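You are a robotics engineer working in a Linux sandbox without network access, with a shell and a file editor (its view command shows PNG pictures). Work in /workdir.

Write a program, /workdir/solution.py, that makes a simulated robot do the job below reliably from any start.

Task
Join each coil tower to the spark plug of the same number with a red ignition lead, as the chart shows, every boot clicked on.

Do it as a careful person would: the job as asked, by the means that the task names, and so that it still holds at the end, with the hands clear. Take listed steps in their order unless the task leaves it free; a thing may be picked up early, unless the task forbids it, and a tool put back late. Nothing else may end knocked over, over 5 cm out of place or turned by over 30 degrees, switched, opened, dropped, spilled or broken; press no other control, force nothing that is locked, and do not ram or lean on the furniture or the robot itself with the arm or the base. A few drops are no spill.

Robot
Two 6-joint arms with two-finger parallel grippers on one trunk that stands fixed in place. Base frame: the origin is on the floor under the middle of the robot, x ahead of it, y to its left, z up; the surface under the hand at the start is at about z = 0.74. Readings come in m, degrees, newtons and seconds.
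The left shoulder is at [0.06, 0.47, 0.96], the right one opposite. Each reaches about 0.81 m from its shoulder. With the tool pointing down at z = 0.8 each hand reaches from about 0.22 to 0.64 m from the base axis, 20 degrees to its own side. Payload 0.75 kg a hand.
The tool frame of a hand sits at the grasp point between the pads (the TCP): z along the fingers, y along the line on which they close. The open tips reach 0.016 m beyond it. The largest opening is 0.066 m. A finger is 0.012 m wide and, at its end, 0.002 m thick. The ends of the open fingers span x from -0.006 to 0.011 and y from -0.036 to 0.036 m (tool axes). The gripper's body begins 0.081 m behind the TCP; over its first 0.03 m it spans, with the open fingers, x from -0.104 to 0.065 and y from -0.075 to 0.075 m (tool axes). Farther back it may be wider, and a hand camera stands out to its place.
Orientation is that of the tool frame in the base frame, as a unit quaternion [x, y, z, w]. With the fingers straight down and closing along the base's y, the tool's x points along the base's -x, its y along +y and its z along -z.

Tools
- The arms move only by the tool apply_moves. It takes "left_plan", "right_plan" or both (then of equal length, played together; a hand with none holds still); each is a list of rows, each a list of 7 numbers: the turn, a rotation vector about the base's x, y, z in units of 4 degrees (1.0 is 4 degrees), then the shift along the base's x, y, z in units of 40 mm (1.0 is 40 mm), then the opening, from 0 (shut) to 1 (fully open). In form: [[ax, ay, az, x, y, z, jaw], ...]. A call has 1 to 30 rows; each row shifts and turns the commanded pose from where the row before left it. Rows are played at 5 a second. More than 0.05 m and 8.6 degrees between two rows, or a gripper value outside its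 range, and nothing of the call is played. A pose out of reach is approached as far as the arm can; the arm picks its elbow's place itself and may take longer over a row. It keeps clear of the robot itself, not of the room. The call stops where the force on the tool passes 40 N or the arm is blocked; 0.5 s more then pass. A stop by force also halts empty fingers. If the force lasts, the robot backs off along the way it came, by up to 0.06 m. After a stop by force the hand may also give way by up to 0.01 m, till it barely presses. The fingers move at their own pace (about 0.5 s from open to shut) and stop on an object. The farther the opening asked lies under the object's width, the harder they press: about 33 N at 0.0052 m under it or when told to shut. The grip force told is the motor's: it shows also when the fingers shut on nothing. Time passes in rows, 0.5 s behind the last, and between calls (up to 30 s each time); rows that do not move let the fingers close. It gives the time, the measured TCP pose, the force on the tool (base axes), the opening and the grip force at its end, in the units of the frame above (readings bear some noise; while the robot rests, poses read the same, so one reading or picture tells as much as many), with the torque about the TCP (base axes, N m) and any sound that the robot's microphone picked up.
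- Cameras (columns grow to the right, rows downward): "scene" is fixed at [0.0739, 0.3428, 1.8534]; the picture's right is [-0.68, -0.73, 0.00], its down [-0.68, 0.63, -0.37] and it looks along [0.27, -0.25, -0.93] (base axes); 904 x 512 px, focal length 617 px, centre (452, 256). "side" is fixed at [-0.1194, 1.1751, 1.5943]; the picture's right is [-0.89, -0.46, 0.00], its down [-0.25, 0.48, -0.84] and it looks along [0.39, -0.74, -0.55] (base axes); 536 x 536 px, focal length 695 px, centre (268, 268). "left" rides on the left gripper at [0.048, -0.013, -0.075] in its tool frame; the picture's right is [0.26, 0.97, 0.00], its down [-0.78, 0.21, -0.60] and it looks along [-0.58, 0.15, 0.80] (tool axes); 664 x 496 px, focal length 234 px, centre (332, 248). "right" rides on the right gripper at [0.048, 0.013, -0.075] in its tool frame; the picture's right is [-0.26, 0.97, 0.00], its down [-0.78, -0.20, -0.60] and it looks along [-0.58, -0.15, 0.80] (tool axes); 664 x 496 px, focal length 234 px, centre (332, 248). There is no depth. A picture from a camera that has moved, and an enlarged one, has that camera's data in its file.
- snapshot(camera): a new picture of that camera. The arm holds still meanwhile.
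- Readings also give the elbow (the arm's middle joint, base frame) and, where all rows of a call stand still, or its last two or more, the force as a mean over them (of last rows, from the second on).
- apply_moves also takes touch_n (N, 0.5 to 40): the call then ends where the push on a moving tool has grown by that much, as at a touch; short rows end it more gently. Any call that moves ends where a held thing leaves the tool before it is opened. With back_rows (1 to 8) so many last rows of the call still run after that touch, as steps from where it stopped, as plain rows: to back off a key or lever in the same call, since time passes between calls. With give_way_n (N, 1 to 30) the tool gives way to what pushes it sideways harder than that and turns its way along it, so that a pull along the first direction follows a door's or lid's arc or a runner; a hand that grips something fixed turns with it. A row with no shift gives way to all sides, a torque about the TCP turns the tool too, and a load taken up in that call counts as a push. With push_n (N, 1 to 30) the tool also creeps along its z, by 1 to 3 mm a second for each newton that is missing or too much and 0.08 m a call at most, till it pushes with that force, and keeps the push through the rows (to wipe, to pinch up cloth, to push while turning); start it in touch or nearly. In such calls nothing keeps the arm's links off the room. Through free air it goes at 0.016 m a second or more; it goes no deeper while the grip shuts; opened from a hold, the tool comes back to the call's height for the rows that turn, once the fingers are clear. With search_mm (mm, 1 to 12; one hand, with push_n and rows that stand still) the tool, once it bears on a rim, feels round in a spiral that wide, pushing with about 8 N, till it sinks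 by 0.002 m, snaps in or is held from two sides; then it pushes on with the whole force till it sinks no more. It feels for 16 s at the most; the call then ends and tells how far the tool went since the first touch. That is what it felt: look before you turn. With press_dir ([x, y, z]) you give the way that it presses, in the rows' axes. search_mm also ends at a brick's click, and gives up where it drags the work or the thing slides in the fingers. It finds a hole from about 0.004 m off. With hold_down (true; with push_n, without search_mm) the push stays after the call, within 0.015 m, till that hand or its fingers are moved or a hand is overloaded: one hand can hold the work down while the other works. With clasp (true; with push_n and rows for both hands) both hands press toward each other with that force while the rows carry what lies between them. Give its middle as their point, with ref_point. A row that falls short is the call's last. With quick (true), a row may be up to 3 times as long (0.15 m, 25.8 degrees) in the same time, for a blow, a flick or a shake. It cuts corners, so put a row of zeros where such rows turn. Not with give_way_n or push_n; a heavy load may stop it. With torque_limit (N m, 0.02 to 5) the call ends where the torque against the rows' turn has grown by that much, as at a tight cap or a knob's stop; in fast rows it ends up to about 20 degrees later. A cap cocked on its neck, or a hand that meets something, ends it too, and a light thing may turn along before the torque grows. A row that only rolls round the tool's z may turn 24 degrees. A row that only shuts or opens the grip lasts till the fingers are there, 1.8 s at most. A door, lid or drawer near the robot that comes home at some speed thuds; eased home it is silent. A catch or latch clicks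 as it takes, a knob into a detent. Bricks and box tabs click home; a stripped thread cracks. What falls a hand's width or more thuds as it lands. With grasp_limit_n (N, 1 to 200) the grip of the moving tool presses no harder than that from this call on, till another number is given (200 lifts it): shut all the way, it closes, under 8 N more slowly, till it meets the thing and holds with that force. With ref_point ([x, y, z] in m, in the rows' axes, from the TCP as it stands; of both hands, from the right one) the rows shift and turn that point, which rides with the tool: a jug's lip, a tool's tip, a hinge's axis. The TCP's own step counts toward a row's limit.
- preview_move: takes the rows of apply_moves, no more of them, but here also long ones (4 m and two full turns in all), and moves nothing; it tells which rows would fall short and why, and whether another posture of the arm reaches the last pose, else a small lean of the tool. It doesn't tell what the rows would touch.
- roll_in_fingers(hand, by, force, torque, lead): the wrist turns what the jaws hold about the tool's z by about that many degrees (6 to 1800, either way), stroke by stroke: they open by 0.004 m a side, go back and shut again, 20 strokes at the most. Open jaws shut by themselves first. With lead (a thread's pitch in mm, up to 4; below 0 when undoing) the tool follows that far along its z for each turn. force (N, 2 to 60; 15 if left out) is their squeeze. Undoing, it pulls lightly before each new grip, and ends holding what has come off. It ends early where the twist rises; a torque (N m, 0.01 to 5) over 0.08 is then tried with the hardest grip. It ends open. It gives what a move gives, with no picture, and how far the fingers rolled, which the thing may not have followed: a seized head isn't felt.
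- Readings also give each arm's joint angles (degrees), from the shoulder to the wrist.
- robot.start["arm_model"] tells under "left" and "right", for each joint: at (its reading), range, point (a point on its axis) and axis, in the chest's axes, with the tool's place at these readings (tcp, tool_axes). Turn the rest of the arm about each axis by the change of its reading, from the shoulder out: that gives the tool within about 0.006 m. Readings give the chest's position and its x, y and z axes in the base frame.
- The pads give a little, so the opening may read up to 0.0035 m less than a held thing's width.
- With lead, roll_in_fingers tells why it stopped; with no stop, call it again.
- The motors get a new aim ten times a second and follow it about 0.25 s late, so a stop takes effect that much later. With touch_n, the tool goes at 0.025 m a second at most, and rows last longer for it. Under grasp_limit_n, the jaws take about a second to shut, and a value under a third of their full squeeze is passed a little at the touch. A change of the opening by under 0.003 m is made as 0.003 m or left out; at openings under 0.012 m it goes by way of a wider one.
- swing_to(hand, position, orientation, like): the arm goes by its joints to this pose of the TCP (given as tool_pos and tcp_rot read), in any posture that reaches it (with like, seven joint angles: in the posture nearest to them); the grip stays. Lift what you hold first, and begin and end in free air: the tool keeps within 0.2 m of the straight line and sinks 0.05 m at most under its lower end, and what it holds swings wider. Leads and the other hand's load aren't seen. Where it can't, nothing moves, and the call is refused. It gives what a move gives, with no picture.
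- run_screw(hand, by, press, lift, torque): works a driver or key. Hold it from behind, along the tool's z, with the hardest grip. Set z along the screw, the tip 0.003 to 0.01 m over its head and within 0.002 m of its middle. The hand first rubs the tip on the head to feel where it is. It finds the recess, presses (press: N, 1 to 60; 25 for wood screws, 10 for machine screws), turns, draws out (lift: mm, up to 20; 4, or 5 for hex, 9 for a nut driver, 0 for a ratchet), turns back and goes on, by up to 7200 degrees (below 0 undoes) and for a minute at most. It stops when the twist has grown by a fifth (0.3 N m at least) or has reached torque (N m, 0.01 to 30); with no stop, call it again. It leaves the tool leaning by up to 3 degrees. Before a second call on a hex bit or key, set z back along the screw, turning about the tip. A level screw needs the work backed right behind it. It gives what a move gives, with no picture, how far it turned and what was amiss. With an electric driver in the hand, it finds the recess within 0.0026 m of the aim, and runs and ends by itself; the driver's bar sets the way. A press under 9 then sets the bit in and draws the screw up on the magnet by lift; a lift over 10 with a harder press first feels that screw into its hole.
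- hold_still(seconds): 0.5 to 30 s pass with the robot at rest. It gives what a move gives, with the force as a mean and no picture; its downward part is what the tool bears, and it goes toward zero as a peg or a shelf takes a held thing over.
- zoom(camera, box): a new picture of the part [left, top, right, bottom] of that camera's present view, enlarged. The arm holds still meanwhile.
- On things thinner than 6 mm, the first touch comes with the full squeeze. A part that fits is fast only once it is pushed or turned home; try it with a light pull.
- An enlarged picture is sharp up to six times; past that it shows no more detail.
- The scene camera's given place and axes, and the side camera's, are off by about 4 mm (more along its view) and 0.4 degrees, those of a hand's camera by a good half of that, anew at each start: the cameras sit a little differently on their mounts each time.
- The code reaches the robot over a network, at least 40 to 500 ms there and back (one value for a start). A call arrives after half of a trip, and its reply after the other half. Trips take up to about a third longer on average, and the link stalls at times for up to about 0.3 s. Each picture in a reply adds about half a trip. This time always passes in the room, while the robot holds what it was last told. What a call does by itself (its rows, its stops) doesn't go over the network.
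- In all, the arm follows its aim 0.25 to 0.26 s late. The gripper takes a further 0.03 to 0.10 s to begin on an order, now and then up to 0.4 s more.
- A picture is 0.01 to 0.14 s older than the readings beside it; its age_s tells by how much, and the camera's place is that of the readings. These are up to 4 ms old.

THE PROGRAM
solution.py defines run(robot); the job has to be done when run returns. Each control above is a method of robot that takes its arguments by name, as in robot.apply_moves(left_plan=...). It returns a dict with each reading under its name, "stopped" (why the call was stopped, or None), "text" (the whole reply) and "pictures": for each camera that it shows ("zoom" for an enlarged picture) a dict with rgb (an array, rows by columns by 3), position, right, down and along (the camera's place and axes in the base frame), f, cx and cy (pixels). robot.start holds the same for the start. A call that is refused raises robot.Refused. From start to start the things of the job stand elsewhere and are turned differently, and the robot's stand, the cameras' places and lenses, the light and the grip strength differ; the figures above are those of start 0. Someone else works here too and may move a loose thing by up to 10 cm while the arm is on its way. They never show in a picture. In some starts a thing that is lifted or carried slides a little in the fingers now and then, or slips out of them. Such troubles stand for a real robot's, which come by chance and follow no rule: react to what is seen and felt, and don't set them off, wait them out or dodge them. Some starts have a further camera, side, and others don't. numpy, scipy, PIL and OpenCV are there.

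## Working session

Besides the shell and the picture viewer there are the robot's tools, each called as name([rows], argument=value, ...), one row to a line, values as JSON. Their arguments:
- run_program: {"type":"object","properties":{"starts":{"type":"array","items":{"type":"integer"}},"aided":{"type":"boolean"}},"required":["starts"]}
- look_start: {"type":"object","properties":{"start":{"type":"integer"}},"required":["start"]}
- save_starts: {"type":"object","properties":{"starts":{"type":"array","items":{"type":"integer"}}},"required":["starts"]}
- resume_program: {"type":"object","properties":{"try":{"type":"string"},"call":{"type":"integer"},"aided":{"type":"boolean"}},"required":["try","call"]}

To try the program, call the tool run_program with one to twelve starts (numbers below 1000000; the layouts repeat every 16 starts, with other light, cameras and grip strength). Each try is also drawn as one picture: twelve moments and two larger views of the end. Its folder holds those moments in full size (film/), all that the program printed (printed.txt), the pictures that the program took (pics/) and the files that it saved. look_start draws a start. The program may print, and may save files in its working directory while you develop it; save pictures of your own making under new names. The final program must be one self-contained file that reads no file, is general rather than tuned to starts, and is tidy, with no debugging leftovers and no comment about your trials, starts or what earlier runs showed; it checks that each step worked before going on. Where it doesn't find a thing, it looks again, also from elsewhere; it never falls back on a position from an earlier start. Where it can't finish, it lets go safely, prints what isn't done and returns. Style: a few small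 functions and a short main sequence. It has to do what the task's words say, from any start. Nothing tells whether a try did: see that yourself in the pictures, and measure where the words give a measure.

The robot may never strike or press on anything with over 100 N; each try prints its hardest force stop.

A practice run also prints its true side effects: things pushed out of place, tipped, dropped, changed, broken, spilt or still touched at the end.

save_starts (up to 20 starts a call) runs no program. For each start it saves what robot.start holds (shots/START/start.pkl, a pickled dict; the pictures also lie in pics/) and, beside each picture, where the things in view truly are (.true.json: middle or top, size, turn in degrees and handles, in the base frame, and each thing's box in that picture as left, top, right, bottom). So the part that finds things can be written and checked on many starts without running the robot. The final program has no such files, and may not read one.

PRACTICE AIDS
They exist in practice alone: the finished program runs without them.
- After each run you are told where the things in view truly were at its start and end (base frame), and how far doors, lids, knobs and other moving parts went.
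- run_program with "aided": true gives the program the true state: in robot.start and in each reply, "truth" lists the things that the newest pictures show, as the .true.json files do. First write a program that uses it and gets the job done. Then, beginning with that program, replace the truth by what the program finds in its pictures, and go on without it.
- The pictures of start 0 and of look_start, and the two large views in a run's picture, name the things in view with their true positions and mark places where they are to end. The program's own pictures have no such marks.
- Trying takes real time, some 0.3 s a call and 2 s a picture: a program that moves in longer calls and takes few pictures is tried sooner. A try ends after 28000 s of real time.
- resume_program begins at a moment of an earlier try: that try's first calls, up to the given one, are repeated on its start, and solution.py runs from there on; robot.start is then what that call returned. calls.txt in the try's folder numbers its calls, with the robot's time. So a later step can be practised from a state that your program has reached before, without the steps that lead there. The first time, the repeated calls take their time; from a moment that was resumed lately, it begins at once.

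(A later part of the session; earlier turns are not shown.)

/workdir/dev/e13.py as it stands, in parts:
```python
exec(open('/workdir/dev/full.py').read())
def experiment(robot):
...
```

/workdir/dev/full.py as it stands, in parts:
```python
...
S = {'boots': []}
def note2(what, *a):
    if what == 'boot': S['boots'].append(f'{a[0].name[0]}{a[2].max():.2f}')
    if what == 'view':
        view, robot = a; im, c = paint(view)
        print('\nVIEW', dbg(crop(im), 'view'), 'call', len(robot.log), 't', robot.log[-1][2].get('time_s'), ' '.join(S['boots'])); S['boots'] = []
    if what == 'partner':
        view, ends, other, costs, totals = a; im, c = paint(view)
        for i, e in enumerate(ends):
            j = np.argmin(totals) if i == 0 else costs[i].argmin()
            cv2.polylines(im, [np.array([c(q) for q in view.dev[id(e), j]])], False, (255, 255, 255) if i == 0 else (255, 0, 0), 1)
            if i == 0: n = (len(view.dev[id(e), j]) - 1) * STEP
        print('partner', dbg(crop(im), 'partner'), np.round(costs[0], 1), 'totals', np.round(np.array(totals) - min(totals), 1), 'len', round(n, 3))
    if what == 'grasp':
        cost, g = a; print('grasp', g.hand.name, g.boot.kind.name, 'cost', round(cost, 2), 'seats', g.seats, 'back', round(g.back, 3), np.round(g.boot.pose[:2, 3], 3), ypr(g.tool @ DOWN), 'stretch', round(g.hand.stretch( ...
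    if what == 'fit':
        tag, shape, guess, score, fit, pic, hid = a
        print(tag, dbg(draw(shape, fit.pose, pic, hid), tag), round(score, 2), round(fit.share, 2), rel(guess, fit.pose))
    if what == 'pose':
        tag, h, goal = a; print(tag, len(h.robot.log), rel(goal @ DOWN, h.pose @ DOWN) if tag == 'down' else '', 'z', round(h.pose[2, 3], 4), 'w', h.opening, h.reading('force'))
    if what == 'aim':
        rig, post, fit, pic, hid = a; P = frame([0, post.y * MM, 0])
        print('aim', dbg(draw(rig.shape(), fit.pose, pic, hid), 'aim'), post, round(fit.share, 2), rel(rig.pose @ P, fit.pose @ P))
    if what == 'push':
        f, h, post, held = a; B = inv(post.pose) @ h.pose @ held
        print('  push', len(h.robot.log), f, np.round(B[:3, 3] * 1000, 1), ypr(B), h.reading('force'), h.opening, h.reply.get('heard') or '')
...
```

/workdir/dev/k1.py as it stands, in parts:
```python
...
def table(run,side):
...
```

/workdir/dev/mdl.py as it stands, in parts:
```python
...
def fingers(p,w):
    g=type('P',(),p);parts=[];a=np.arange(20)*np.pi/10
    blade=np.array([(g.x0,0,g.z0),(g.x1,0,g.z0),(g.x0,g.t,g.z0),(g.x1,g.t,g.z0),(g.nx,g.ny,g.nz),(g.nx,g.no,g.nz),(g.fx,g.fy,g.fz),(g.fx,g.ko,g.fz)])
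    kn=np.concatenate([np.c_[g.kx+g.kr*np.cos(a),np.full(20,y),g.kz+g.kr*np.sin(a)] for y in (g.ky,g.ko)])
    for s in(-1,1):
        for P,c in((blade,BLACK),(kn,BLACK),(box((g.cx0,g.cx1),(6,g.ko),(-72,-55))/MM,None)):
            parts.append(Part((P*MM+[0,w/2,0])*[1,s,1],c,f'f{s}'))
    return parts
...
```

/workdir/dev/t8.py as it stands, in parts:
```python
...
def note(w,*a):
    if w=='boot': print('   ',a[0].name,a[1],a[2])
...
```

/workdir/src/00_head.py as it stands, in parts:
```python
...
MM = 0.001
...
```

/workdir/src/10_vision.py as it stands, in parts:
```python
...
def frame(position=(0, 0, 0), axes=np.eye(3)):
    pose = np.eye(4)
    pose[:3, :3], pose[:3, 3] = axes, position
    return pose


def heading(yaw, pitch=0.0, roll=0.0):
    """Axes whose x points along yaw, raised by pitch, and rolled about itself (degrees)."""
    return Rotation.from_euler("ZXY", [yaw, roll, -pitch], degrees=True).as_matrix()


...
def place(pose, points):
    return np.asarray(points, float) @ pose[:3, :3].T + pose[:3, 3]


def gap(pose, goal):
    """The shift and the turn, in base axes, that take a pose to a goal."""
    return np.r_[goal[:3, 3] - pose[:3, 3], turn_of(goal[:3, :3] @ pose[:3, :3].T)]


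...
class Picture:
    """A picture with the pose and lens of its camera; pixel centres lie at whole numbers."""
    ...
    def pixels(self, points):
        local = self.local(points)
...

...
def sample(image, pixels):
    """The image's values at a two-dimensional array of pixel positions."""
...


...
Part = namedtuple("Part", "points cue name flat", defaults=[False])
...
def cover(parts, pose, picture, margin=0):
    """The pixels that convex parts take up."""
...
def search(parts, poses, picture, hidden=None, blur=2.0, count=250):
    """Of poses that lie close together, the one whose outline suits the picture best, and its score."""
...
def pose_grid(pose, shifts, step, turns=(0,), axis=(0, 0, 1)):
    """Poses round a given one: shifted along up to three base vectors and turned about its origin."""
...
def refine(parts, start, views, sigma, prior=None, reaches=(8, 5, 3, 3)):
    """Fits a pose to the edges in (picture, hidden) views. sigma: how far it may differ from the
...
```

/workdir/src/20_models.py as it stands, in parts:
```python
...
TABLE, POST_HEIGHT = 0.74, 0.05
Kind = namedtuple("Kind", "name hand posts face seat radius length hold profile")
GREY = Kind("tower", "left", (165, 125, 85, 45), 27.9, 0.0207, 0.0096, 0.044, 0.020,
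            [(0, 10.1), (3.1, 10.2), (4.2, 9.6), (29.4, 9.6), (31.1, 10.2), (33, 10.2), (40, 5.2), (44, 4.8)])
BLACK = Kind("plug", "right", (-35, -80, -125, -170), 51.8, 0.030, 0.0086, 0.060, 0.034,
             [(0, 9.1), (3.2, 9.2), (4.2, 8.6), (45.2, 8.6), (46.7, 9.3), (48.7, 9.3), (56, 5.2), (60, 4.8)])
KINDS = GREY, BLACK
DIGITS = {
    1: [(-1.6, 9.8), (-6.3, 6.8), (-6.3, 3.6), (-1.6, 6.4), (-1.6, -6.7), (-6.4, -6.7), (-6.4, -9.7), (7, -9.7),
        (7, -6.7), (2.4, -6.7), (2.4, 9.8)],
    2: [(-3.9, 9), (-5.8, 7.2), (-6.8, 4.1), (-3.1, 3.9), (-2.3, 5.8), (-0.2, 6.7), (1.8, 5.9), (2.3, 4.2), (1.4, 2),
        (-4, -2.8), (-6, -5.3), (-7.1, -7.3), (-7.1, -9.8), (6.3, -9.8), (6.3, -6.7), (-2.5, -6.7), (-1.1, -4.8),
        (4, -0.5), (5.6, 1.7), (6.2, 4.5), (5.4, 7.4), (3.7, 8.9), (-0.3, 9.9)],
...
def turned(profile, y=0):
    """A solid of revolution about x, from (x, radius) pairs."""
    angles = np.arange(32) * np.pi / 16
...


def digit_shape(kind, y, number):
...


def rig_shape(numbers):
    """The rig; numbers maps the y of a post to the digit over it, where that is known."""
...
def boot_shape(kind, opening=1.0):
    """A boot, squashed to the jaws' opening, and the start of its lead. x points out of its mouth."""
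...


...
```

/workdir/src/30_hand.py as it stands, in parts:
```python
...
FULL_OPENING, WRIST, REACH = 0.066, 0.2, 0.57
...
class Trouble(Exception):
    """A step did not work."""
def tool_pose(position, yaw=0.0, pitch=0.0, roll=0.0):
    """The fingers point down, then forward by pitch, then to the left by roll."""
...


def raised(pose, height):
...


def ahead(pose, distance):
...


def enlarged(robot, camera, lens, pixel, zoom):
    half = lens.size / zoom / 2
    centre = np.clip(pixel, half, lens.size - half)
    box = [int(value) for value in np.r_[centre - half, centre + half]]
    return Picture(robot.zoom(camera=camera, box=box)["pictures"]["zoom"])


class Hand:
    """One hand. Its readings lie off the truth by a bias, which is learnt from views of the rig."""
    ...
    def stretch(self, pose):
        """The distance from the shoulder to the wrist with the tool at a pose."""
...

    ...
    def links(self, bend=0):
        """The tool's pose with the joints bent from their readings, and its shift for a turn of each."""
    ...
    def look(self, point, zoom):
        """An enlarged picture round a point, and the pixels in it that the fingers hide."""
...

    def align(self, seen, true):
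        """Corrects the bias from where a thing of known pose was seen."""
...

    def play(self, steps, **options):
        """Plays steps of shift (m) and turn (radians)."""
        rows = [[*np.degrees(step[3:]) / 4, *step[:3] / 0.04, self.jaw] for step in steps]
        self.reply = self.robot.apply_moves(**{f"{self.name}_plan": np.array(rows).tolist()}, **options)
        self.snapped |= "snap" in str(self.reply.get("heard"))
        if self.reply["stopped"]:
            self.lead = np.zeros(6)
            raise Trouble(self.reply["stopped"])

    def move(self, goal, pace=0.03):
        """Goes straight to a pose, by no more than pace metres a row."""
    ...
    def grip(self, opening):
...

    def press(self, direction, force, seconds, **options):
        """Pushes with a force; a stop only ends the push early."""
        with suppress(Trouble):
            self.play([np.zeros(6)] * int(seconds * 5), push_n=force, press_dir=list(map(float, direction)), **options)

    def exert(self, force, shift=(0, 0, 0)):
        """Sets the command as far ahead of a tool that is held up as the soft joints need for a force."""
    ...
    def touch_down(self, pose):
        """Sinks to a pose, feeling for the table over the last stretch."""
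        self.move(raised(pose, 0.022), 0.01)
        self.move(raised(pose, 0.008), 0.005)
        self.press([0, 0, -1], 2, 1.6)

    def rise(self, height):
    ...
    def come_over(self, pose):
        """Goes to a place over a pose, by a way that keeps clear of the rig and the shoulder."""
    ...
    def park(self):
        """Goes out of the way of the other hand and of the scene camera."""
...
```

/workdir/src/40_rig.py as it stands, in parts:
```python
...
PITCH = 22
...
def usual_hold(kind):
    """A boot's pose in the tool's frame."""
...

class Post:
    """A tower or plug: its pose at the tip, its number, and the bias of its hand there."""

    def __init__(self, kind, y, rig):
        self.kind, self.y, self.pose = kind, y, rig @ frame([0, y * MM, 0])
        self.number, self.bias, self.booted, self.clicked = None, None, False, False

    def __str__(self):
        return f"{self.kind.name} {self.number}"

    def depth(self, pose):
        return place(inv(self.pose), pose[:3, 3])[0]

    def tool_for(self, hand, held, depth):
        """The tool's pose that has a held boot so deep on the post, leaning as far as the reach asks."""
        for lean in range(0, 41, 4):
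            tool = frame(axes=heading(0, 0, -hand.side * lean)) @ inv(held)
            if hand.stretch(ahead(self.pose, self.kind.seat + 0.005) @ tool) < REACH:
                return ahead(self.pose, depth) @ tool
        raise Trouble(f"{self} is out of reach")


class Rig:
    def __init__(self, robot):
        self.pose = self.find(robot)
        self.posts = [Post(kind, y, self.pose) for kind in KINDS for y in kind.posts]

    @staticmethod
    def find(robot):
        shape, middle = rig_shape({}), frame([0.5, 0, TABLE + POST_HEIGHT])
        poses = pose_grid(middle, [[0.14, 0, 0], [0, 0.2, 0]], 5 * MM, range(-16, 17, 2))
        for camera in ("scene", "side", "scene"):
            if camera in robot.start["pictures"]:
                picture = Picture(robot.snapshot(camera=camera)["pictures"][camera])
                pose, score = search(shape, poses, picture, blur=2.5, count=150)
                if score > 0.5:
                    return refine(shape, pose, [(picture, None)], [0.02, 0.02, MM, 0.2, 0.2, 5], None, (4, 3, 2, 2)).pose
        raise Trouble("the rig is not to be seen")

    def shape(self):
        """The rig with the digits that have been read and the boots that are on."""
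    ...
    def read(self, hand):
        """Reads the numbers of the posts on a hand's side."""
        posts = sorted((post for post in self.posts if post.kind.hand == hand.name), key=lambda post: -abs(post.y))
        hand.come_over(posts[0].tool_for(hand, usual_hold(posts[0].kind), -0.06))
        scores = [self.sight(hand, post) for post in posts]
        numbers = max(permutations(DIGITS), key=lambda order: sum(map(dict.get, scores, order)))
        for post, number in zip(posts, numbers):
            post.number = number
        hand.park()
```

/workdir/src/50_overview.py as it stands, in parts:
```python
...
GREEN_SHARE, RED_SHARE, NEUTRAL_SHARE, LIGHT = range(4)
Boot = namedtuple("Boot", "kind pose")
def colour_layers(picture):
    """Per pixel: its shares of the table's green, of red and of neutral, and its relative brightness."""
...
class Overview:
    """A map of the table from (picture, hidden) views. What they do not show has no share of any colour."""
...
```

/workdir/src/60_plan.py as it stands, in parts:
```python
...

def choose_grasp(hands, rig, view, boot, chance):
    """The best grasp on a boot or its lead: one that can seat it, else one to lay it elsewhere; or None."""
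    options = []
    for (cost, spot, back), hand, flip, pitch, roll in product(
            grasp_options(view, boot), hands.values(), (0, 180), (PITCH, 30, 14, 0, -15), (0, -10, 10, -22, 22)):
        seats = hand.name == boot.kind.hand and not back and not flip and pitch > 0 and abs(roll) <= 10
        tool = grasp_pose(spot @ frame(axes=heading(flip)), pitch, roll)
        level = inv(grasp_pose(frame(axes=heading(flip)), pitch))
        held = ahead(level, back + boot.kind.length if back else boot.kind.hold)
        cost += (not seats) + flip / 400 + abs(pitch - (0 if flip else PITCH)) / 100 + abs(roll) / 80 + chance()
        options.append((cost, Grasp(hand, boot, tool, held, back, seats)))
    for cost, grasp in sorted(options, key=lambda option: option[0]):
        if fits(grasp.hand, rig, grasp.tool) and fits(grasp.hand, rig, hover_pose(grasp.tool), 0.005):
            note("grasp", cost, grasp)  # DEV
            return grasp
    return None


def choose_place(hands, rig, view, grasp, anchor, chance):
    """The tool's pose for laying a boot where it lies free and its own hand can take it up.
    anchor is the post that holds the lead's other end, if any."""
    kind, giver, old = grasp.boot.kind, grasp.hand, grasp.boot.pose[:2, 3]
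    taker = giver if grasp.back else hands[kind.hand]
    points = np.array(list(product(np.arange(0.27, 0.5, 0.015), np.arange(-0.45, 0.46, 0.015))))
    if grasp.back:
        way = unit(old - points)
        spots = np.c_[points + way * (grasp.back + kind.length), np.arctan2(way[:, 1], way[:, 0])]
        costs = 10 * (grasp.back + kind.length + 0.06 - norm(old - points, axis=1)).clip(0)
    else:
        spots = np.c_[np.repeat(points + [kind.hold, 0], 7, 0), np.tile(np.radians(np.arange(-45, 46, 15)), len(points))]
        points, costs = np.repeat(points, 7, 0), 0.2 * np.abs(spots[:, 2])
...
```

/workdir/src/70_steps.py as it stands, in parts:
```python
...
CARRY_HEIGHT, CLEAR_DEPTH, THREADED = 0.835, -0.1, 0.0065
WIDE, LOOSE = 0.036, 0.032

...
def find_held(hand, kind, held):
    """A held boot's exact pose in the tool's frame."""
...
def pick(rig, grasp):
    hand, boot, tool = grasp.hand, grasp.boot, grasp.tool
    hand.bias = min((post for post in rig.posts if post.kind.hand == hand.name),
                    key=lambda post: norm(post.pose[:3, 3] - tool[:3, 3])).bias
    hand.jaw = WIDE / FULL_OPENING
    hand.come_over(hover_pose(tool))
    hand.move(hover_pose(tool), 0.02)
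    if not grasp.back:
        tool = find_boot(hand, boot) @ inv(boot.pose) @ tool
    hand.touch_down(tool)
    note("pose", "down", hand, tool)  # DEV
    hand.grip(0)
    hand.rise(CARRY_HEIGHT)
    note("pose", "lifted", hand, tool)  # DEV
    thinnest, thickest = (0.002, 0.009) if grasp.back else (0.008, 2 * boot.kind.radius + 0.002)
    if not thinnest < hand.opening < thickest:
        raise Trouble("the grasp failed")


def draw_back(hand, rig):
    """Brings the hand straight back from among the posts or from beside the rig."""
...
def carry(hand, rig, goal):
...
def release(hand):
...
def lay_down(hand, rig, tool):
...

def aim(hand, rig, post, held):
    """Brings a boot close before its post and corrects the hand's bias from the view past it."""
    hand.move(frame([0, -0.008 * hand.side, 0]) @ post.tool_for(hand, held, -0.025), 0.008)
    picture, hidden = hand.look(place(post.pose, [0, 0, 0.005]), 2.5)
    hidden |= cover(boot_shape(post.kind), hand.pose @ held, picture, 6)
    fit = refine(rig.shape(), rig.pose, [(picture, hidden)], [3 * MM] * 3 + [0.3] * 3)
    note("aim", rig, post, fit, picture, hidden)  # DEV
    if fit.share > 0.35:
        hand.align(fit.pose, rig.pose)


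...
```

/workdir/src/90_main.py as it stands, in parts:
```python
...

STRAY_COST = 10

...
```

```bash
cd /workdir && cp -r src dev/src_ctx4a && python3 - <<'E'
def sub(p,*pairs):
    s=open(p).read()
    for a,b in pairs:
        assert s.count(a)==1,(p,a,s.count(a)); s=s.replace(a,b)
    open(p,'w').write(s)
def between(p,a,b,new):
    s=open(p).read(); i=s.index(a); j=s.index(b,i) if b else len(s); open(p,'w').write(s[:i]+new+s[j:])
sub('src/20_models.py',('"name hand posts','"name side posts'),('Kind("tower", "left",','Kind("tower", 1,'),('Kind("plug", "right",','Kind("plug", -1,'))
sub('src/30_hand.py',('''        self.reply = self.robot.apply_moves(**{f"{self.name}_plan": np.array(rows).tolist()}, **options)
''','''        try:
            self.reply = self.robot.apply_moves(**{f"{self.name}_plan": np.array(rows).tolist()}, **options)
        except self.robot.Refused as refusal:
            raise Trouble(refusal) from refusal
'''),
('''    def press(self, direction, force, seconds, **options):
        """Pushes with a force; a stop only ends the push early."""
        with suppress(Trouble):
            self.play([np.zeros(6)] * int(seconds * 5), push_n=force, press_dir=list(map(float, direction)), **options)

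''',''),
('''        self.press([0, 0, -1], 2, 1.6)
''','''        with suppress(Trouble):
            self.play([np.zeros(6)] * 8, push_n=2, press_dir=[0, 0, -1])
'''))
between('src/40_rig.py','class Post:',None,'''class Post:
    """A tower or plug: its pose at the tip, the hand that serves it, and that hand's bias there."""

    def __init__(self, kind, y, rig, hands):
        self.kind, self.y, self.pose = kind, y, rig @ frame([0, y * MM, 0])
        self.hand = min(hands, key=lambda hand: norm(hand.shoulder - self.pose[:3, 3]))
        self.ratings = self.number = self.bias = None
        self.booted = self.clicked = False

    def __str__(self):
        return f"{self.kind.name} {self.number or '?'}"

    def depth(self, boot):
        return place(inv(self.pose), boot[:3, 3])[0]

    def tool_for(self, held, depth):
        """The tool's pose that has a held boot so deep on the post, leaning as far as the reach asks."""
        for lean in range(0, 41, 4):
            tool = frame(axes=heading(0, 0, -self.hand.side * lean)) @ inv(held)
            if self.hand.stretch(ahead(self.pose, self.kind.seat + 0.005) @ tool) < REACH:
                return ahead(self.pose, depth) @ tool
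        raise Trouble(f"{self} is out of reach")


class Rig:
    """The coil and the plugs on their stand."""

    def __init__(self):
        self.pose, self.posts = None, []

    def find(self, robot, hands):
        shape, middle = rig_shape({}), frame([0.5, 0, TABLE + POST_HEIGHT])
        poses = pose_grid(middle, [[0.14, 0, 0], [0, 0.2, 0]], 5 * MM, range(-16, 17, 2))
        for camera in fixed_cameras(robot):
            picture = snapshot(robot, camera)
            pose, score = search(shape, poses, picture, blur=2.5, count=150)
            if score > 0.5:
                self.pose = refine(shape, pose, [(picture, None)], [0.02, 0.02, MM, 0.2, 0.2, 5], None, (4, 3, 2, 2)).pose
                self.posts = [Post(kind, y, self.pose, hands) for kind in KINDS for y in kind.posts]
                return
        raise Trouble("the rig is not to be seen")

    def shape(self):
        """The rig with the digits that have been read and the boots that are on."""
        boots = [Part(turned([(-50, 14), (post.kind.seat / MM, 11)], post.y), None, "boots") for post in self.posts if post.booted]
        return rig_shape({post.y: post.number for post in self.posts if post.number}) + boots

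    def sight(self, post):
        """Looks at a post as its boot will, learns the hand's bias there, and rates each digit."""
        hand, view = post.hand, raised(post.tool_for(usual_hold(post.kind), -0.04), 0.012)
        for shift in ((0, 0, 0), (-0.015, 0.01, 0.01), (-0.01, -0.01, 0.02)):
            hand.move(frame(shift) @ view, 0.02)
            picture, hidden = hand.look(place(post.pose, [0.02, 0, 0.01]), 2)
            poses = pose_grid(post.pose, 0.03 * picture.pose[:3, :2].T, 1.5 * MM, (-4, 0, 4), picture.pose[:3, 2])
            pose, _ = search(self.shape(), poses @ inv(post.pose) @ self.pose, picture, hidden, picture.f / 150)
            fit = refine(self.shape(), pose, [(picture, hidden)], [0.02] * 3 + [5] * 3, None, (16, 12, 8, 5, 3))
            poses = pose_grid(fit.pose, 1.5 * MM * fit.pose[:3, 1:3].T, 0.5 * MM)
            scores = {number: search([digit_shape(post.kind, post.y, number)], poses, picture, hidden)[1] for number in DIGITS}
            note("sight", post.y, fit, scores, picture, hidden, self, hand)  # DEV
            if fit.share > 0.4 and max(scores.values()) > 0.5:
                hand.align(fit.pose, self.pose)
                post.bias, post.ratings = hand.bias, scores
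                return
        raise Trouble(f"a {post.kind.name} is not to be made out")

    def read(self, hands):
        """Reads the numbers of all posts."""
        for hand in hands:
            posts = sorted((post for post in self.posts if post.hand is hand), key=lambda post: -hand.side * post.y)
            hand.jaw = 1.0
            hand.come_over(posts[0].tool_for(usual_hold(posts[0].kind), -0.06))
            for post in posts:
                self.sight(post)
            hand.park()
        for kind in KINDS:
            posts = [post for post in self.posts if post.kind is kind]
            numbers = max(permutations(DIGITS), key=lambda order: sum(post.ratings[n] for post, n in zip(posts, order)))
            for post, number in zip(posts, numbers):
                post.number = number

    def check(self, robot):
        """Strikes off the boots in whose place the scene camera sees the table."""
        picture = snapshot(robot, "scene")
        neutral = colour_layers(picture)[..., NEUTRAL_SHARE].copy()
        for post in self.posts:
            points = place(post.pose, np.array([[(x, 0, 0) for x in (-14, -11, -8)]]) * MM)
            note("check", post, sample(neutral, picture.pixels(points)).mean())  # DEV
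            if sample(neutral, picture.pixels(points)).mean() < 0.3:
                post.booted = post.clicked = False

    def bias_near(self, hand, pose):
        return min((post for post in self.posts if post.hand is hand), key=lambda post: norm(gap(post.pose, pose)[:3])).bias
''')
sub('src/30_hand.py',('def enlarged(','''def fixed_cameras(robot):
    return [camera for camera in ("scene", "side") if camera in robot.start["pictures"]]


def snapshot(robot, camera):
    return Picture(robot.snapshot(camera=camera)["pictures"][camera])


def enlarged('''))
sub('src/60_plan.py',
('def choose_grasp(hands, rig, view, boot, chance):\n    """The best grasp on a boot or its lead: one that can seat it, else one to lay it elsewhere; or None."""',
 'def choose_grasp(hands, rig, view, boot, taker, chance):\n    """The best grasp on a boot or its lead: one by which the taker can seat it, else one to lay it elsewhere."""'),
('hands.values(), (0, 180), (PITCH, 30, 14, 0, -15)','hands, (0, 180), (PITCH, 30, 10, 0, -15)'),
('hand.name == boot.kind.hand and not back and not flip and pitch > 0','hand is taker and not back and not flip and pitch >= PITCH'),
('def choose_place(hands, rig, view, grasp, anchor, chance):\n    """The tool\'s pose for laying a boot where it lies free and its own hand can take it up.',
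 'def choose_place(rig, view, grasp, taker, anchor, chance):\n    """The tool\'s pose for laying a boot where it lies free and the taker can take it up.'),
('giver if grasp.back else hands[kind.hand]','giver if grasp.back else taker'))
between('src/70_steps.py','    hand.bias = min((post','    hand.come_over','    hand.bias, hand.jaw = rig.bias_near(hand, tool), WIDE / FULL_OPENING\n')
sub('src/70_steps.py',('(0.002, 0.009) if grasp.back','(LEAD_GRIP, 0.009) if grasp.back'),('WIDE, LOOSE = 0.036, 0.032','WIDE, LOOSE, LEAD_GRIP = 0.036, 0.032, 0.0003'))
between('src/70_steps.py','def aim(',None,'''def aim(rig, post, held):
    """Brings a boot close before its post and corrects the hand's bias from the view past it."""
    hand = post.hand
    hand.move(frame([0, -0.008 * hand.side, 0]) @ post.tool_for(held, -0.025), 0.008)
    picture, hidden = hand.look(place(post.pose, [0, 0, 0.005]), 2.5)
    hidden |= cover(boot_shape(post.kind), hand.pose @ held, picture, 6)
    fit = refine(rig.shape(), rig.pose, [(picture, hidden)], [3 * MM] * 3 + [0.3] * 3)
    note("aim", rig, post, fit, picture, hidden)  # DEV
    if fit.share > 0.35:
        hand.align(fit.pose, rig.pose)


def push_home(post, held):
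    """Presses a boot along its post ever harder, till it has clicked, has missed the post or slides in the fingers."""
    hand, axis = post.hand, post.pose[:3, 0]
    hand.snapped, depths = False, [post.depth(hand.pose @ held)] * 2
    with suppress(Trouble):
        for force in range(2, 46, 2):
            last = hand.snapped
            hand.exert((force - 2 * last) * axis, (depths[-1] - depths[-2]) * axis)
            note("push", force, hand, post, held)  # DEV
            depths.append(post.depth(hand.pose @ held))
            if last or (force >= 10 and depths[-1] < THREADED) or depths[-1] > post.kind.seat + 0.01:
                break
    post.booted = hand.snapped or post.depth(hand.pose @ held) > THREADED
    with suppress(Trouble):
        hand.exert(0 * axis)
    note("push", 0, hand, post, held)  # DEV
    post.clicked = hand.snapped


def seat(rig, post, held):
    hand = post.hand
    carry(hand, rig, post.tool_for(held, -0.075))
    for _ in range(3):
        hand.bias = post.bias
        hand.move(post.tool_for(held, -0.075), 0.01)
        held = find_held(hand, post.kind, held)
        aim(rig, post, held)
        for depth in (-0.012, -0.006, 0, 0.005):
            hand.move(post.tool_for(held, depth), 0.004)
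        push_home(post, held)
        if post.booted:
            return release(hand)
    raise Trouble(f"the boot does not go onto {post}")


def press_on(post):
    """Takes a boot that has stuck on its post by the tail, where it cannot slide, and presses it home."""
    hand, held = post.hand, ahead(usual_hold(post.kind), post.kind.length - post.kind.hold + 0.003)
    tool = post.tool_for(held, post.kind.seat - 0.007)
    hand.bias, hand.jaw = post.bias, LOOSE / FULL_OPENING
    hand.come_over(tool @ frame([0, 0, -0.045]))
    for height in (0.045, 0.02, 0.008, 0.001):
        hand.move(tool @ frame([0, 0, -height]), 0.01)
    hand.grip(0)
    push_home(post, held)
    release(hand)


def set_down(hand, rig):
    """After a mishap: brings what the hand still holds down to the table, clear of the rig."""
    hand.rise(TABLE + POST_HEIGHT)
    draw_back(hand, rig)
    hand.touch_down(raised(hand.pose, TABLE + 0.022 - hand.pose[2, 3]))


def withdraw(hand, rig):
    """Leaves a hand empty and parked, whatever it was doing."""
    if hand.jaw == 0 and hand.opening > LEAD_GRIP:
        with suppress(Trouble):
            set_down(hand, rig)
    for _ in range(3):
        with suppress(Trouble):
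            if hand.jaw == 0:
                release(hand)
            return hand.park()
''')
between('src/90_main.py','STRAY_COST',None,'''STRAY_COST, PATIENCE = 20, 12


def quarters(robot, camera):
    lens = Picture(robot.start["pictures"][camera])
    return [(enlarged(robot, camera, lens, lens.size * middle, 2), False) for middle in product((0.25, 0.75), repeat=2)]


def peek(hand, rig):
    """A hand's view of the table round its end of the rig."""
    spot = place(rig.pose, [0.06, 0.24 * hand.side, -POST_HEIGHT])
    tool = tool_pose(spot + [-0.1, 0, 0.2], 0, 15)
    hand.bias, hand.jaw = rig.bias_near(hand, tool), 1.0
    hand.come_over(tool)
    view = hand.look(spot, 1.5)
    hand.park()
    return view


def survey(robot, hands, rig):
    """A map of the table. Where boots are missing, the hands fill in what the rig hides, and other cameras look."""
    wanted, maps = sum(not post.booted for post in rig.posts), []
    for camera in fixed_cameras(robot):
        views = quarters(robot, camera)
        maps.append(Overview(views, rig))
        if len(maps[-1].boots) < wanted and camera == "scene":
            maps.append(Overview(views + [peek(hand, rig) for hand in hands], rig))
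        if len(maps[-1].boots) >= wanted:
            break
    return max(maps, key=lambda view: min(wanted, len(view.boots)))


def partner(rig, view, post):
    """The loose boot on the lead that hangs from a post, and whether that is beyond doubt."""
    count = sum(not other.booted for other in rig.posts if other.kind is post.kind)
    own, other = ([boot for boot in view.boots if (boot.kind is post.kind) == same] for same in (True, False))
    if not other:
        raise Trouble("the lead's other end is not to be seen")
    ends = [Boot(post.kind, ahead(post.pose, post.kind.seat))] + own
    costs = np.array([view.links(end, other) for end in ends])
    rest = np.minimum(costs[1:], STRAY_COST) - STRAY_COST
    stray = STRAY_COST * (3 if len(other) > count else 1)
    totals = []
    for index, cost in enumerate([*costs[0], stray]):
        others = rest[:, np.arange(len(other)) != index]
        totals.append(cost + others[linear_sum_assignment(others)].sum())
    note("partner", view, ends, other, costs, totals)  # DEV
    best = int(np.argmin(totals[:-1]))
    return other[best], np.delete(totals, best).min() > totals[best] + 4


def move_boot(robot, hands, rig, pair, chance):
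    """Seats a boot on one of a pair of posts, or lays it where that can be done next.
    It is the loose end of a lead that is begun, else the boot that lies most in the way."""
    anchor = next((post for post in pair.values() if post.booted), None)
    view = survey(robot, hands, rig)
    note("view", view, robot)  # DEV
    boots = sorted(view.boots, key=lambda boot: abs(boot.pose[1, 3] + 0.04 * boot.kind.side) + 0.05 * chance())
    for boot, sure in [partner(rig, view, anchor)] if anchor else [(boot, True) for boot in boots]:
        post = pair[boot.kind.name]
        grasp = choose_grasp(hands, rig, view, boot, post.hand if sure else None, chance)
        if grasp and grasp.seats:
            pick(rig, grasp)
            return seat(rig, post, grasp.held)
        if grasp:
            spot = choose_place(rig, view, grasp, post.hand, anchor, chance)
            pick(rig, grasp)
            return lay_down(grasp.hand, rig, spot)
    raise Trouble("no boot is to be had")


def open_pair(rig):
    """The tower and plug to be joined next: a pair that is begun, else the one hardest to reach."""
    pairs = [{post.kind.name: post for post in rig.posts if post.number == number} for number in DIGITS]
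    return max((pair for pair in pairs if not all(post.booted for post in pair.values())), key=lambda pair: max(
        post.booted + norm(post.pose[:3, 3] - post.hand.shoulder) for post in pair.values()))


def advance(robot, hands, rig, chance):
    """Does the next step of the job."""
    stuck = [post for post in rig.posts if post.booted and not post.clicked]
    if not rig.posts:
        rig.find(robot, hands)
    elif not rig.posts[0].number:
        rig.read(hands)
    elif stuck:
        press_on(stuck[0])
    else:
        move_boot(robot, hands, rig, open_pair(rig), chance)


def run(robot):
    hands, rig = [Hand(robot, name) for name in ("left", "right")], Rig()
    random, scores = np.random.default_rng(0), []
    while True:
        for hand in hands:
            withdraw(hand, rig)
        rig.check(robot)
        scores.append(sum(1 + bool(post.number) + post.booted + post.clicked for post in rig.posts))
        missing = [str(post) for post in rig.posts if not post.clicked] if rig.posts else ["any post"]
        idle = len(scores) - 1 - int(np.argmax(scores))
        if not missing or idle == PATIENCE:
            break
        try:
            advance(robot, hands, rig, lambda: random.normal(0, 0.15 * max(0, idle - 1)))
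        except Trouble as trouble:
            print(trouble)
    print("Not done: no boot is clicked onto " + ", ".join(missing) if missing else "All four leads are clicked on.")
''')
sub('dev/full.py',("    if what == 'grasp':","    if what == 'check' and (a[0].booted or a[1] > .2): S.setdefault('chk', []).append(f\"{'+' if a[0].booted else '-'}{a[1]:.2f}\")\n    if what == 'grasp':"),
("' '.join(S['boots'])); S['boots'] = []","' '.join(S['boots']), 'views', len(view.views), 'chk', *S.get('chk', [])); S['boots'] = []; S['chk'] = []"),
("j = np.argmin(totals) if","j = np.argmin(totals[:-1]) if"))
E
cat >> dev/full.py <<'E'
        import re
        print('snap at', *[m for m in re.findall(r'push \d+ (\d+) .* snap', text)], '| held by tail', text.count('PRESS_ON'))
_press_on = press_on
def press_on(post): print('PRESS_ON', post); _press_on(post)
E
./mk.sh full
```

```text
1171 solution.py
```

run_program(starts=[32,36,38,41], aided=false)

```text
start 32: the program ran to its end; ended at 917 s after 640 calls; force stops 0; side effects: ht lead1 coil is still touched; ht lead1 is still touched; picture: runs/026_start32/film.png
truly, at the start (base frame, m): red ignition lead middle [0.447, 0.582, 0.746]; grey coil boot middle [0.584, 0.53, 0.751], turned 82.0 degrees; black plug boot middle [0.591, 0.567, 0.75], turned 73.0 degrees; red ignition lead middle [0.476, 0.415, 0.744]; grey coil boot middle [0.62, 0.372, 0.75], turned -119.0 degrees; black plug boot middle [0.585, 0.318, 0.749], turned -119.0 degrees; red ignition lead middle [0.316, -0.101, 0.746]; grey coil boot middle [0.472, -0.12, 0.75], turned -109.0 degrees; black plug boot middle [0.423, -0.202, 0.75], turned -118.0 degrees; red ignition lead middle [0.422, -0.192, 0.744]; grey coil boot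 middle [0.572, -0.174, 0.75], turned -96.0 degrees; black plug boot middle [0.559, -0.237, 0.749], turned -94.0 degrees
truly, at the end (base frame, m): red ignition lead middle [0.306, 0.001, 0.839]; grey coil boot middle [0.143, 0.111, 0.845], turned 116.0 degrees; black plug boot middle [0.51, -0.1, 0.79], turned 89.0 degrees; red ignition lead middle [0.372, 0.062, 0.771]; grey coil boot middle [0.507, 0.155, 0.79], turned -90.0 degrees; black plug boot middle [0.51, -0.055, 0.79], turned -91.0 degrees; red ignition lead middle [0.368, 0.049, 0.765]; grey coil boot middle [0.507, 0.115, 0.79], turned -90.0 degrees; black plug boot middle [0.51, -0.01, 0.79], turned -90.0 degrees; red ignition lead middle [0.371, 0.091, 0.772]; grey coil boot middle [0.507, 0.194, 0.79], turned -87.0 degrees; black plug boot middle [0.51, 0.035, 0.789], turned -89.0 degrees
views 23 snaps 7 | the grasp failed | the boot does not lie right in the fingers | the lead's other end is not to be seen | the lead's other end is not to be seen | the lead's other end is not to be seen | the lead's other end is not to be seen | the lead's other end is not to be seen | the lead's other end is not to be seen | Not done: no boot is clicked onto tower 4
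snap at 24 30 24 30 26 24 28 | held by tail 0

start 36: the program ran to its end; ended at 675 s after 472 calls; force stops 0; side effects: none; picture: runs/026_start36/film.png
truly, at the start (base frame, m): red ignition lead middle [0.46, 0.42, 0.744]; grey coil boot middle [0.608, 0.451, 0.75], turned -90.0 degrees; black plug boot middle [0.6, 0.387, 0.749], turned -91.0 degrees; red ignition lead middle [0.383, 0.297, 0.744]; grey coil boot middle [0.517, 0.367, 0.75], turned -74.0 degrees; black plug boot middle [0.528, 0.305, 0.749], turned -73.0 degrees; red ignition lead middle [0.454, -0.195, 0.744]; grey coil boot middle [0.608, -0.216, 0.75], turned -129.0 degrees; black plug boot middle [0.562, -0.261, 0.749], turned -129.0 degrees; red ignition lead middle [0.305, -0.369, 0.744]; grey coil boot middle [0.456, -0.364, 0.75], turned -100.0 degrees; black plug boot middle [0.437, -0.425, 0.749], turned -100.0 degrees; ignition lead chart middle [0.727, 0.058, 0.873], turned -96.0 degrees
truly, at the end (base frame, m): red ignition lead middle [0.34, 0.016, 0.775]; grey coil boot middle [0.457, 0.185, 0.79], turned -89.0 degrees; black plug boot middle [0.46, -0.15, 0.79], turned -90.0 degrees; red ignition lead middle [0.322, -0.004, 0.767]; grey coil boot middle [0.457, 0.105, 0.79], turned -90.0 degrees; black plug boot middle [0.46, -0.105, 0.79], turned -91.0 degrees; red ignition lead middle [0.328, 0.034, 0.764]; grey coil boot middle [0.457, 0.145, 0.79], turned -90.0 degrees; black plug boot middle [0.46, -0.015, 0.79], turned -91.0 degrees; red ignition lead middle [0.316, -0.004, 0.775]; grey coil boot middle [0.457, 0.065, 0.79], turned -90.0 degrees; black plug boot middle [0.46, -0.06, 0.79], turned -90.0 degrees
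views 13 snaps 8 | All four leads are clicked on.
snap at 26 24 22 26 26 26 24 24 | held by tail 0

start 38: the program ran to its end; ended at 993 s after 668 calls; force stops 0; side effects: none; picture: runs/026_start38/film.png
truly, at the start (base frame, m): red ignition lead middle [0.325, 0.327, 0.746]; grey coil boot middle [0.464, 0.382, 0.75], turned -80.0 degrees; black plug boot middle [0.469, 0.325, 0.75], turned -78.0 degrees; red ignition lead middle [0.321, 0.257, 0.746]; grey coil boot middle [0.458, 0.196, 0.75], turned -125.0 degrees; black plug boot middle [0.421, 0.155, 0.749], turned -123.0 degrees; red ignition lead middle [0.335, -0.278, 0.744]; grey coil boot middle [0.485, -0.263, 0.75], turned -96.0 degrees; black plug boot middle [0.471, -0.326, 0.749], turned -96.0 degrees; red ignition lead middle [0.349, -0.5, 0.744]; grey coil boot middle [0.481, -0.426, 0.75], turned -72.0 degrees; black plug boot middle [0.493, -0.489, 0.749], turned -72.0 degrees; ignition lead chart middle [0.753, -0.074, 0.873], turned -81.0 degrees
truly, at the end (base frame, m): red ignition lead middle [0.324, -0.016, 0.767]; grey coil boot middle [0.457, 0.094, 0.79], turned -87.0 degrees; black plug boot middle [0.46, -0.065, 0.79], turned -90.0 degrees; red ignition lead middle [0.318, -0.06, 0.767]; grey coil boot middle [0.457, 0.015, 0.79], turned -90.0 degrees; black plug boot middle [0.46, -0.11, 0.79], turned -90.0 degrees; red ignition lead middle [0.322, -0.042, 0.769]; grey coil boot middle [0.457, 0.055, 0.79], turned -90.0 degrees; black plug boot middle [0.46, -0.154, 0.79], turned -92.0 degrees; red ignition lead middle [0.281, 0.117, 0.762]; grey coil boot middle [0.457, 0.135, 0.79], turned -90.0 degrees; black plug boot middle [0.319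, -0.048, 0.779], turned -150.0 degrees
views 29 snaps 7 | the boot does not lie right in the fingers | the boot is not where it was seen | the boot is not where it was seen | the boot is not where it was seen | the boot is not where it was seen | the boot is not where it was seen | the boot is not where it was seen | the boot is not where it was seen | the boot is not where it was seen | the boot is not where it was seen | the boot is not where it was seen | Not done: no boot is clicked onto plug 4
snap at 28 16 26 24 18 28 14 | held by tail 0

start 41: the program ran to its end; ended at 605 s after 511 calls; force stops 0; side effects: ht lead4 coil on the floor; ht lead4 boot on the floor; picture: runs/026_start41/film.png
truly, at the start (base frame, m): red ignition lead middle [0.489, 0.309, 0.744]; grey coil boot middle [0.613, 0.388, 0.75], turned -62.0 degrees; black plug boot middle [0.636, 0.328, 0.749], turned -62.0 degrees; red ignition lead middle [0.38, 0.179, 0.744]; grey coil boot middle [0.505, 0.264, 0.75], turned -67.0 degrees; black plug boot middle [0.522, 0.202, 0.749], turned -67.0 degrees; red ignition lead middle [0.299, -0.326, 0.744]; grey coil boot middle [0.415, -0.228, 0.75], turned -62.0 degrees; black plug boot middle [0.438, -0.289, 0.749], turned -62.0 degrees; red ignition lead middle [0.424, -0.413, 0.744]; grey coil boot middle [0.567, -0.364, 0.75], turned -83.0 degrees; black plug boot middle [0.567, -0.429, 0.749], turned -83.0 degrees
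truly, at the end (base frame, m): red ignition lead middle [0.368, 0.021, 0.769]; grey coil boot middle [0.507, 0.095, 0.79], turned -90.0 degrees; black plug boot middle [0.51, -0.065, 0.79], turned -90.0 degrees; red ignition lead middle [0.368, -0.052, 0.765]; grey coil boot middle [0.507, 0.015, 0.79], turned -90.0 degrees; black plug boot middle [0.51, -0.11, 0.79], turned -90.0 degrees; red ignition lead middle [0.372, -0.052, 0.77]; grey coil boot middle [0.507, 0.055, 0.79], turned -90.0 degrees; black plug boot middle [0.51, -0.155, 0.79], turned -91.0 degrees; red ignition lead middle [0.06, 0.332, 0.004]; grey coil boot middle [0.213, 0.331, 0.011], turned -106.0 degrees; black plug boot middle [0.176, 0.231, 0.01], turned -117.0 degrees
views 21 snaps 6 | no boot is to be had | no boot is to be had | no boot is to be had | no boot is to be had | no boot is to be had | no boot is to be had | no boot is to be had | no boot is to be had | no boot is to be had | no boot is to be had | no boot is to be had | Not done: no boot is clicked onto tower 4, plug 4
snap at 26 14 16 22 26 16 | held by tail 0
```

```bash
cd /workdir; grep -v "^  push\|^sight\|^aim" runs/026_start41/trace.txt | cut -c1-170 | sed -n 1,75p
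```

```text
VIEW 9 call 32 t None t1.00 t1.00 p1.00 p1.00 p1.00 t1.00 p1.00 t0.88 views 4 chk
grasp left plug cost 2.37 seats False back 0.036 [0.548 0.208] [22.5 22.   0. ] stretch 0.465
down 37 [ 1.1 -0.   1.2] [-0.1 -0.2 -0.4] z 0.7591 w 0.0363 [-5.6  2.8  6.8]
lifted 39  z 0.8169 w 0.0058 [ 0.5 -0.6 -4. ]

VIEW 10 call 53 t None t1.00 t1.00 t1.00 p1.00 p1.00 t1.00 p0.99 p0.99 views 4 chk
grasp right plug cost 0.2 seats True back 0 [0.467 0.108] [37.5 30.  10. ] stretch 0.57
lying 11 0.86 0.82 [-3.8  1.9  1.5] [ 1.8  0.3 -0. ]
down 59 [ 4.3 -0.4  2.2] [-0.2  0.6  0.2] z 0.7621 w 0.036 [-3.8 -4.9  3.8]
lifted 61  z 0.8083 w 0.0114 [ 1.3  1.2 -2.7]
held 12 0.82 0.87 [-2.2  0.  -5. ] [ 0.5 -0.3  0. ]

VIEW 14 call 95 t None t1.00 t1.00 p1.00 p1.00 t1.00 t1.00 p1.00 views 4 chk +1.00
partner 15 [55.9 84.4  3.4 60.5] totals [70.5 99.   0.  75.  56.6] len 0.498
grasp left tower cost 0.0 seats True back 0 [0.387 0.142] [60. 22.  0.] stretch 0.497
lying 16 0.76 0.76 [-0.4  1.1  2.5] [ 2.6  0.3 -0. ]
down 101 [ 0.4  0.1 -0.7] [ 0.4 -0.1  0.2] z 0.7601 w 0.0358 [0.5 0.  2.6]
lifted 103  z 0.8196 w 0.019 [-0.1 -1.  -2.5]
held 17 0.75 0.74 [-0.7  0.2  1. ] [ 0.1  1.2 -0. ]

VIEW 19 call 130 t None t1.00 t1.00 p1.00 p1.00 t1.00 p1.00 views 4 chk +1.00 +1.00
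grasp right tower cost 1.0 seats False back 0 [ 0.431 -0.222] [30. 22.  0.] stretch 0.352
lying 20 0.82 0.92 [-2.6 -1.5  1. ] [-1.8 -0.6 -0. ]
down 136 [ 0.5 -0.3 -1.6] [-0.1 -0.4 -0. ] z 0.7581 w 0.036 [-4.5 -2.1  5.7]
lifted 138  z 0.8226 w 0.0187 [-1.1 -0.4 -3.7]

VIEW 21 call 151 t None t1.00 p1.00 t1.00 p1.00 t1.00 p0.99 views 4 chk +1.00 +1.00
grasp left tower cost 0.0 seats True back 0 [0.352 0.049] [15. 22.  0.] stretch 0.489
lying 22 0.78 0.76 [-0.4 -2.2  1. ] [-2.9 -1.1  0. ]
down 157 [-0.1  2.  -1.1] [-0.8  0.   0.1] z 0.7585 w 0.0354 [-2.3  2.   6.4]
lifted 159  z 0.8154 w 0.0187 [ 0.1  0.5 -3.3]
held 23 0.78 0.72 [-0.5  0.3  0.9] [ 0.7  0.8 -0. ]

VIEW 25 call 187 t None t1.00 p1.00 p1.00 t1.00 p1.00 views 4 chk +1.00 +1.00 +1.00
partner 26 [62.5  3.5 72.7] totals [77.2  0.  87.1 56.5] len 0.498
grasp right plug cost 0.0 seats True back 0 [ 0.319 -0.186] [-60.  22.  -0.] stretch 0.43
lying 27 0.93 0.86 [ 2.6 -2.6 -1. ] [-2.2  0.6 -0. ]
down 193 [ 2.1 -1.4 -0.5] [-0.1  0.3 -0.4] z 0.7562 w 0.0354 [-2.9 -3.3  6.3]
lifted 195  z 0.8219 w 0.0114 [-0.5 -0.5 -2.7]
held 28 0.85 0.76 [-2.4 -0.3 -1. ] [-0.1 -0.1 -0. ]

VIEW 30 call 226 t None t1.00 p1.00 t1.00 p0.99 views 4 chk +1.00 +1.00 +1.00 +1.00
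grasp left plug cost 1.0 seats False back 0 [0.661 0.338] [30. 22.  0.] stretch 0.541
lying 31 0.84 0.82 [-1.3  0.9  0.2] [-2.5  0.8 -0. ]
down 233 [ 2.1 -0.7  1.3] [-0.6  0.5 -0.2] z 0.7589 w 0.036 [-7.4  1.7  5.8]
lifted 235  z 0.8134 w 0.0114 [ 0.8 -0.4 -4.6]

VIEW 32 call 249 t None t1.00 p1.00 p1.00 t1.00 views 4 chk +1.00 +1.00 +1.00 +1.00
grasp right plug cost 0.0 seats True back 0 [ 0.47 -0.05] [-7.5 22.   0. ] stretch 0.529
lying 33 0.87 0.85 [-1.7  0.   0.8] [ 1.8 -5.7 -0.1]
down 255 [-2.1 -0.6 -3.2] [ 0.  -0.4  0. ] z 0.7576 w 0.0363 [-6.4 -6.8  7.2]
lifted 257  z 0.8135 w 0.0112 [ 0.3  1.3 -2.8]
held 34 0.85 0.81 [ 0.8 -0.   3.7] [ 0.1  0.  -0. ]

VIEW 36 call 291 t None t1.00 p1.00 t1.00 views 4 chk +1.00 +1.00 +1.00 +1.00 +1.00
partner 37 [45.8  3.7] totals [60.   0.  56.3] len 0.498
grasp left tower cost 0.0 seats True back 0 [0.386 0.202] [67.5 22.   0. ] stretch 0.459
lying 38 0.71 0.76 [-1.5 -0.9  2.5] [ 1.2  0.1 -0. ]
down 297 [-0.1  1.4 -1.7] [ 0.  -0.   0.3] z 0.759 w 0.0365 [-1.1 -0.3  2.3]
lifted 299  z 0.8206 w 0.0194 [ 0.6 -0.6 -2.5]
held 39 0.74 0.75 [-0.9  0.5  0.9] [ 1.   0.9 -0. ]

VIEW 41 call 327 t None t1.00 p1.00 views 4 chk +1.00 +1.00 +1.00 +1.00 +1.00 +1.00
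grasp right tower cost 1.0 seats False back 0 [ 0.587 -0.366] [ 7.5 22.   0. ] stretch 0.442
lying 42 0.82 0.9 [-1.5 -4.4  1.1] [-0.8 -0.7 -0. ]
down 334 [ 0.2 -0.9 -0.9] [-0.3  0.1  0.1] z 0.7587 w 0.0358 [-7.7 -2.   7.3]
lifted 336  z 0.8156 w 0.0189 [ 0.4 -0.5 -4.1]

VIEW 43 call 360 t None  views 4 chk +1.00 +1.00 +1.00 +1.00 +1.00 +1.00
no boot is to be had

VIEW 44 call 375 t None  views 4 chk +1.00 +1.00 +1.00 +1.00 +1.00 +1.00
no boot is to be had
```

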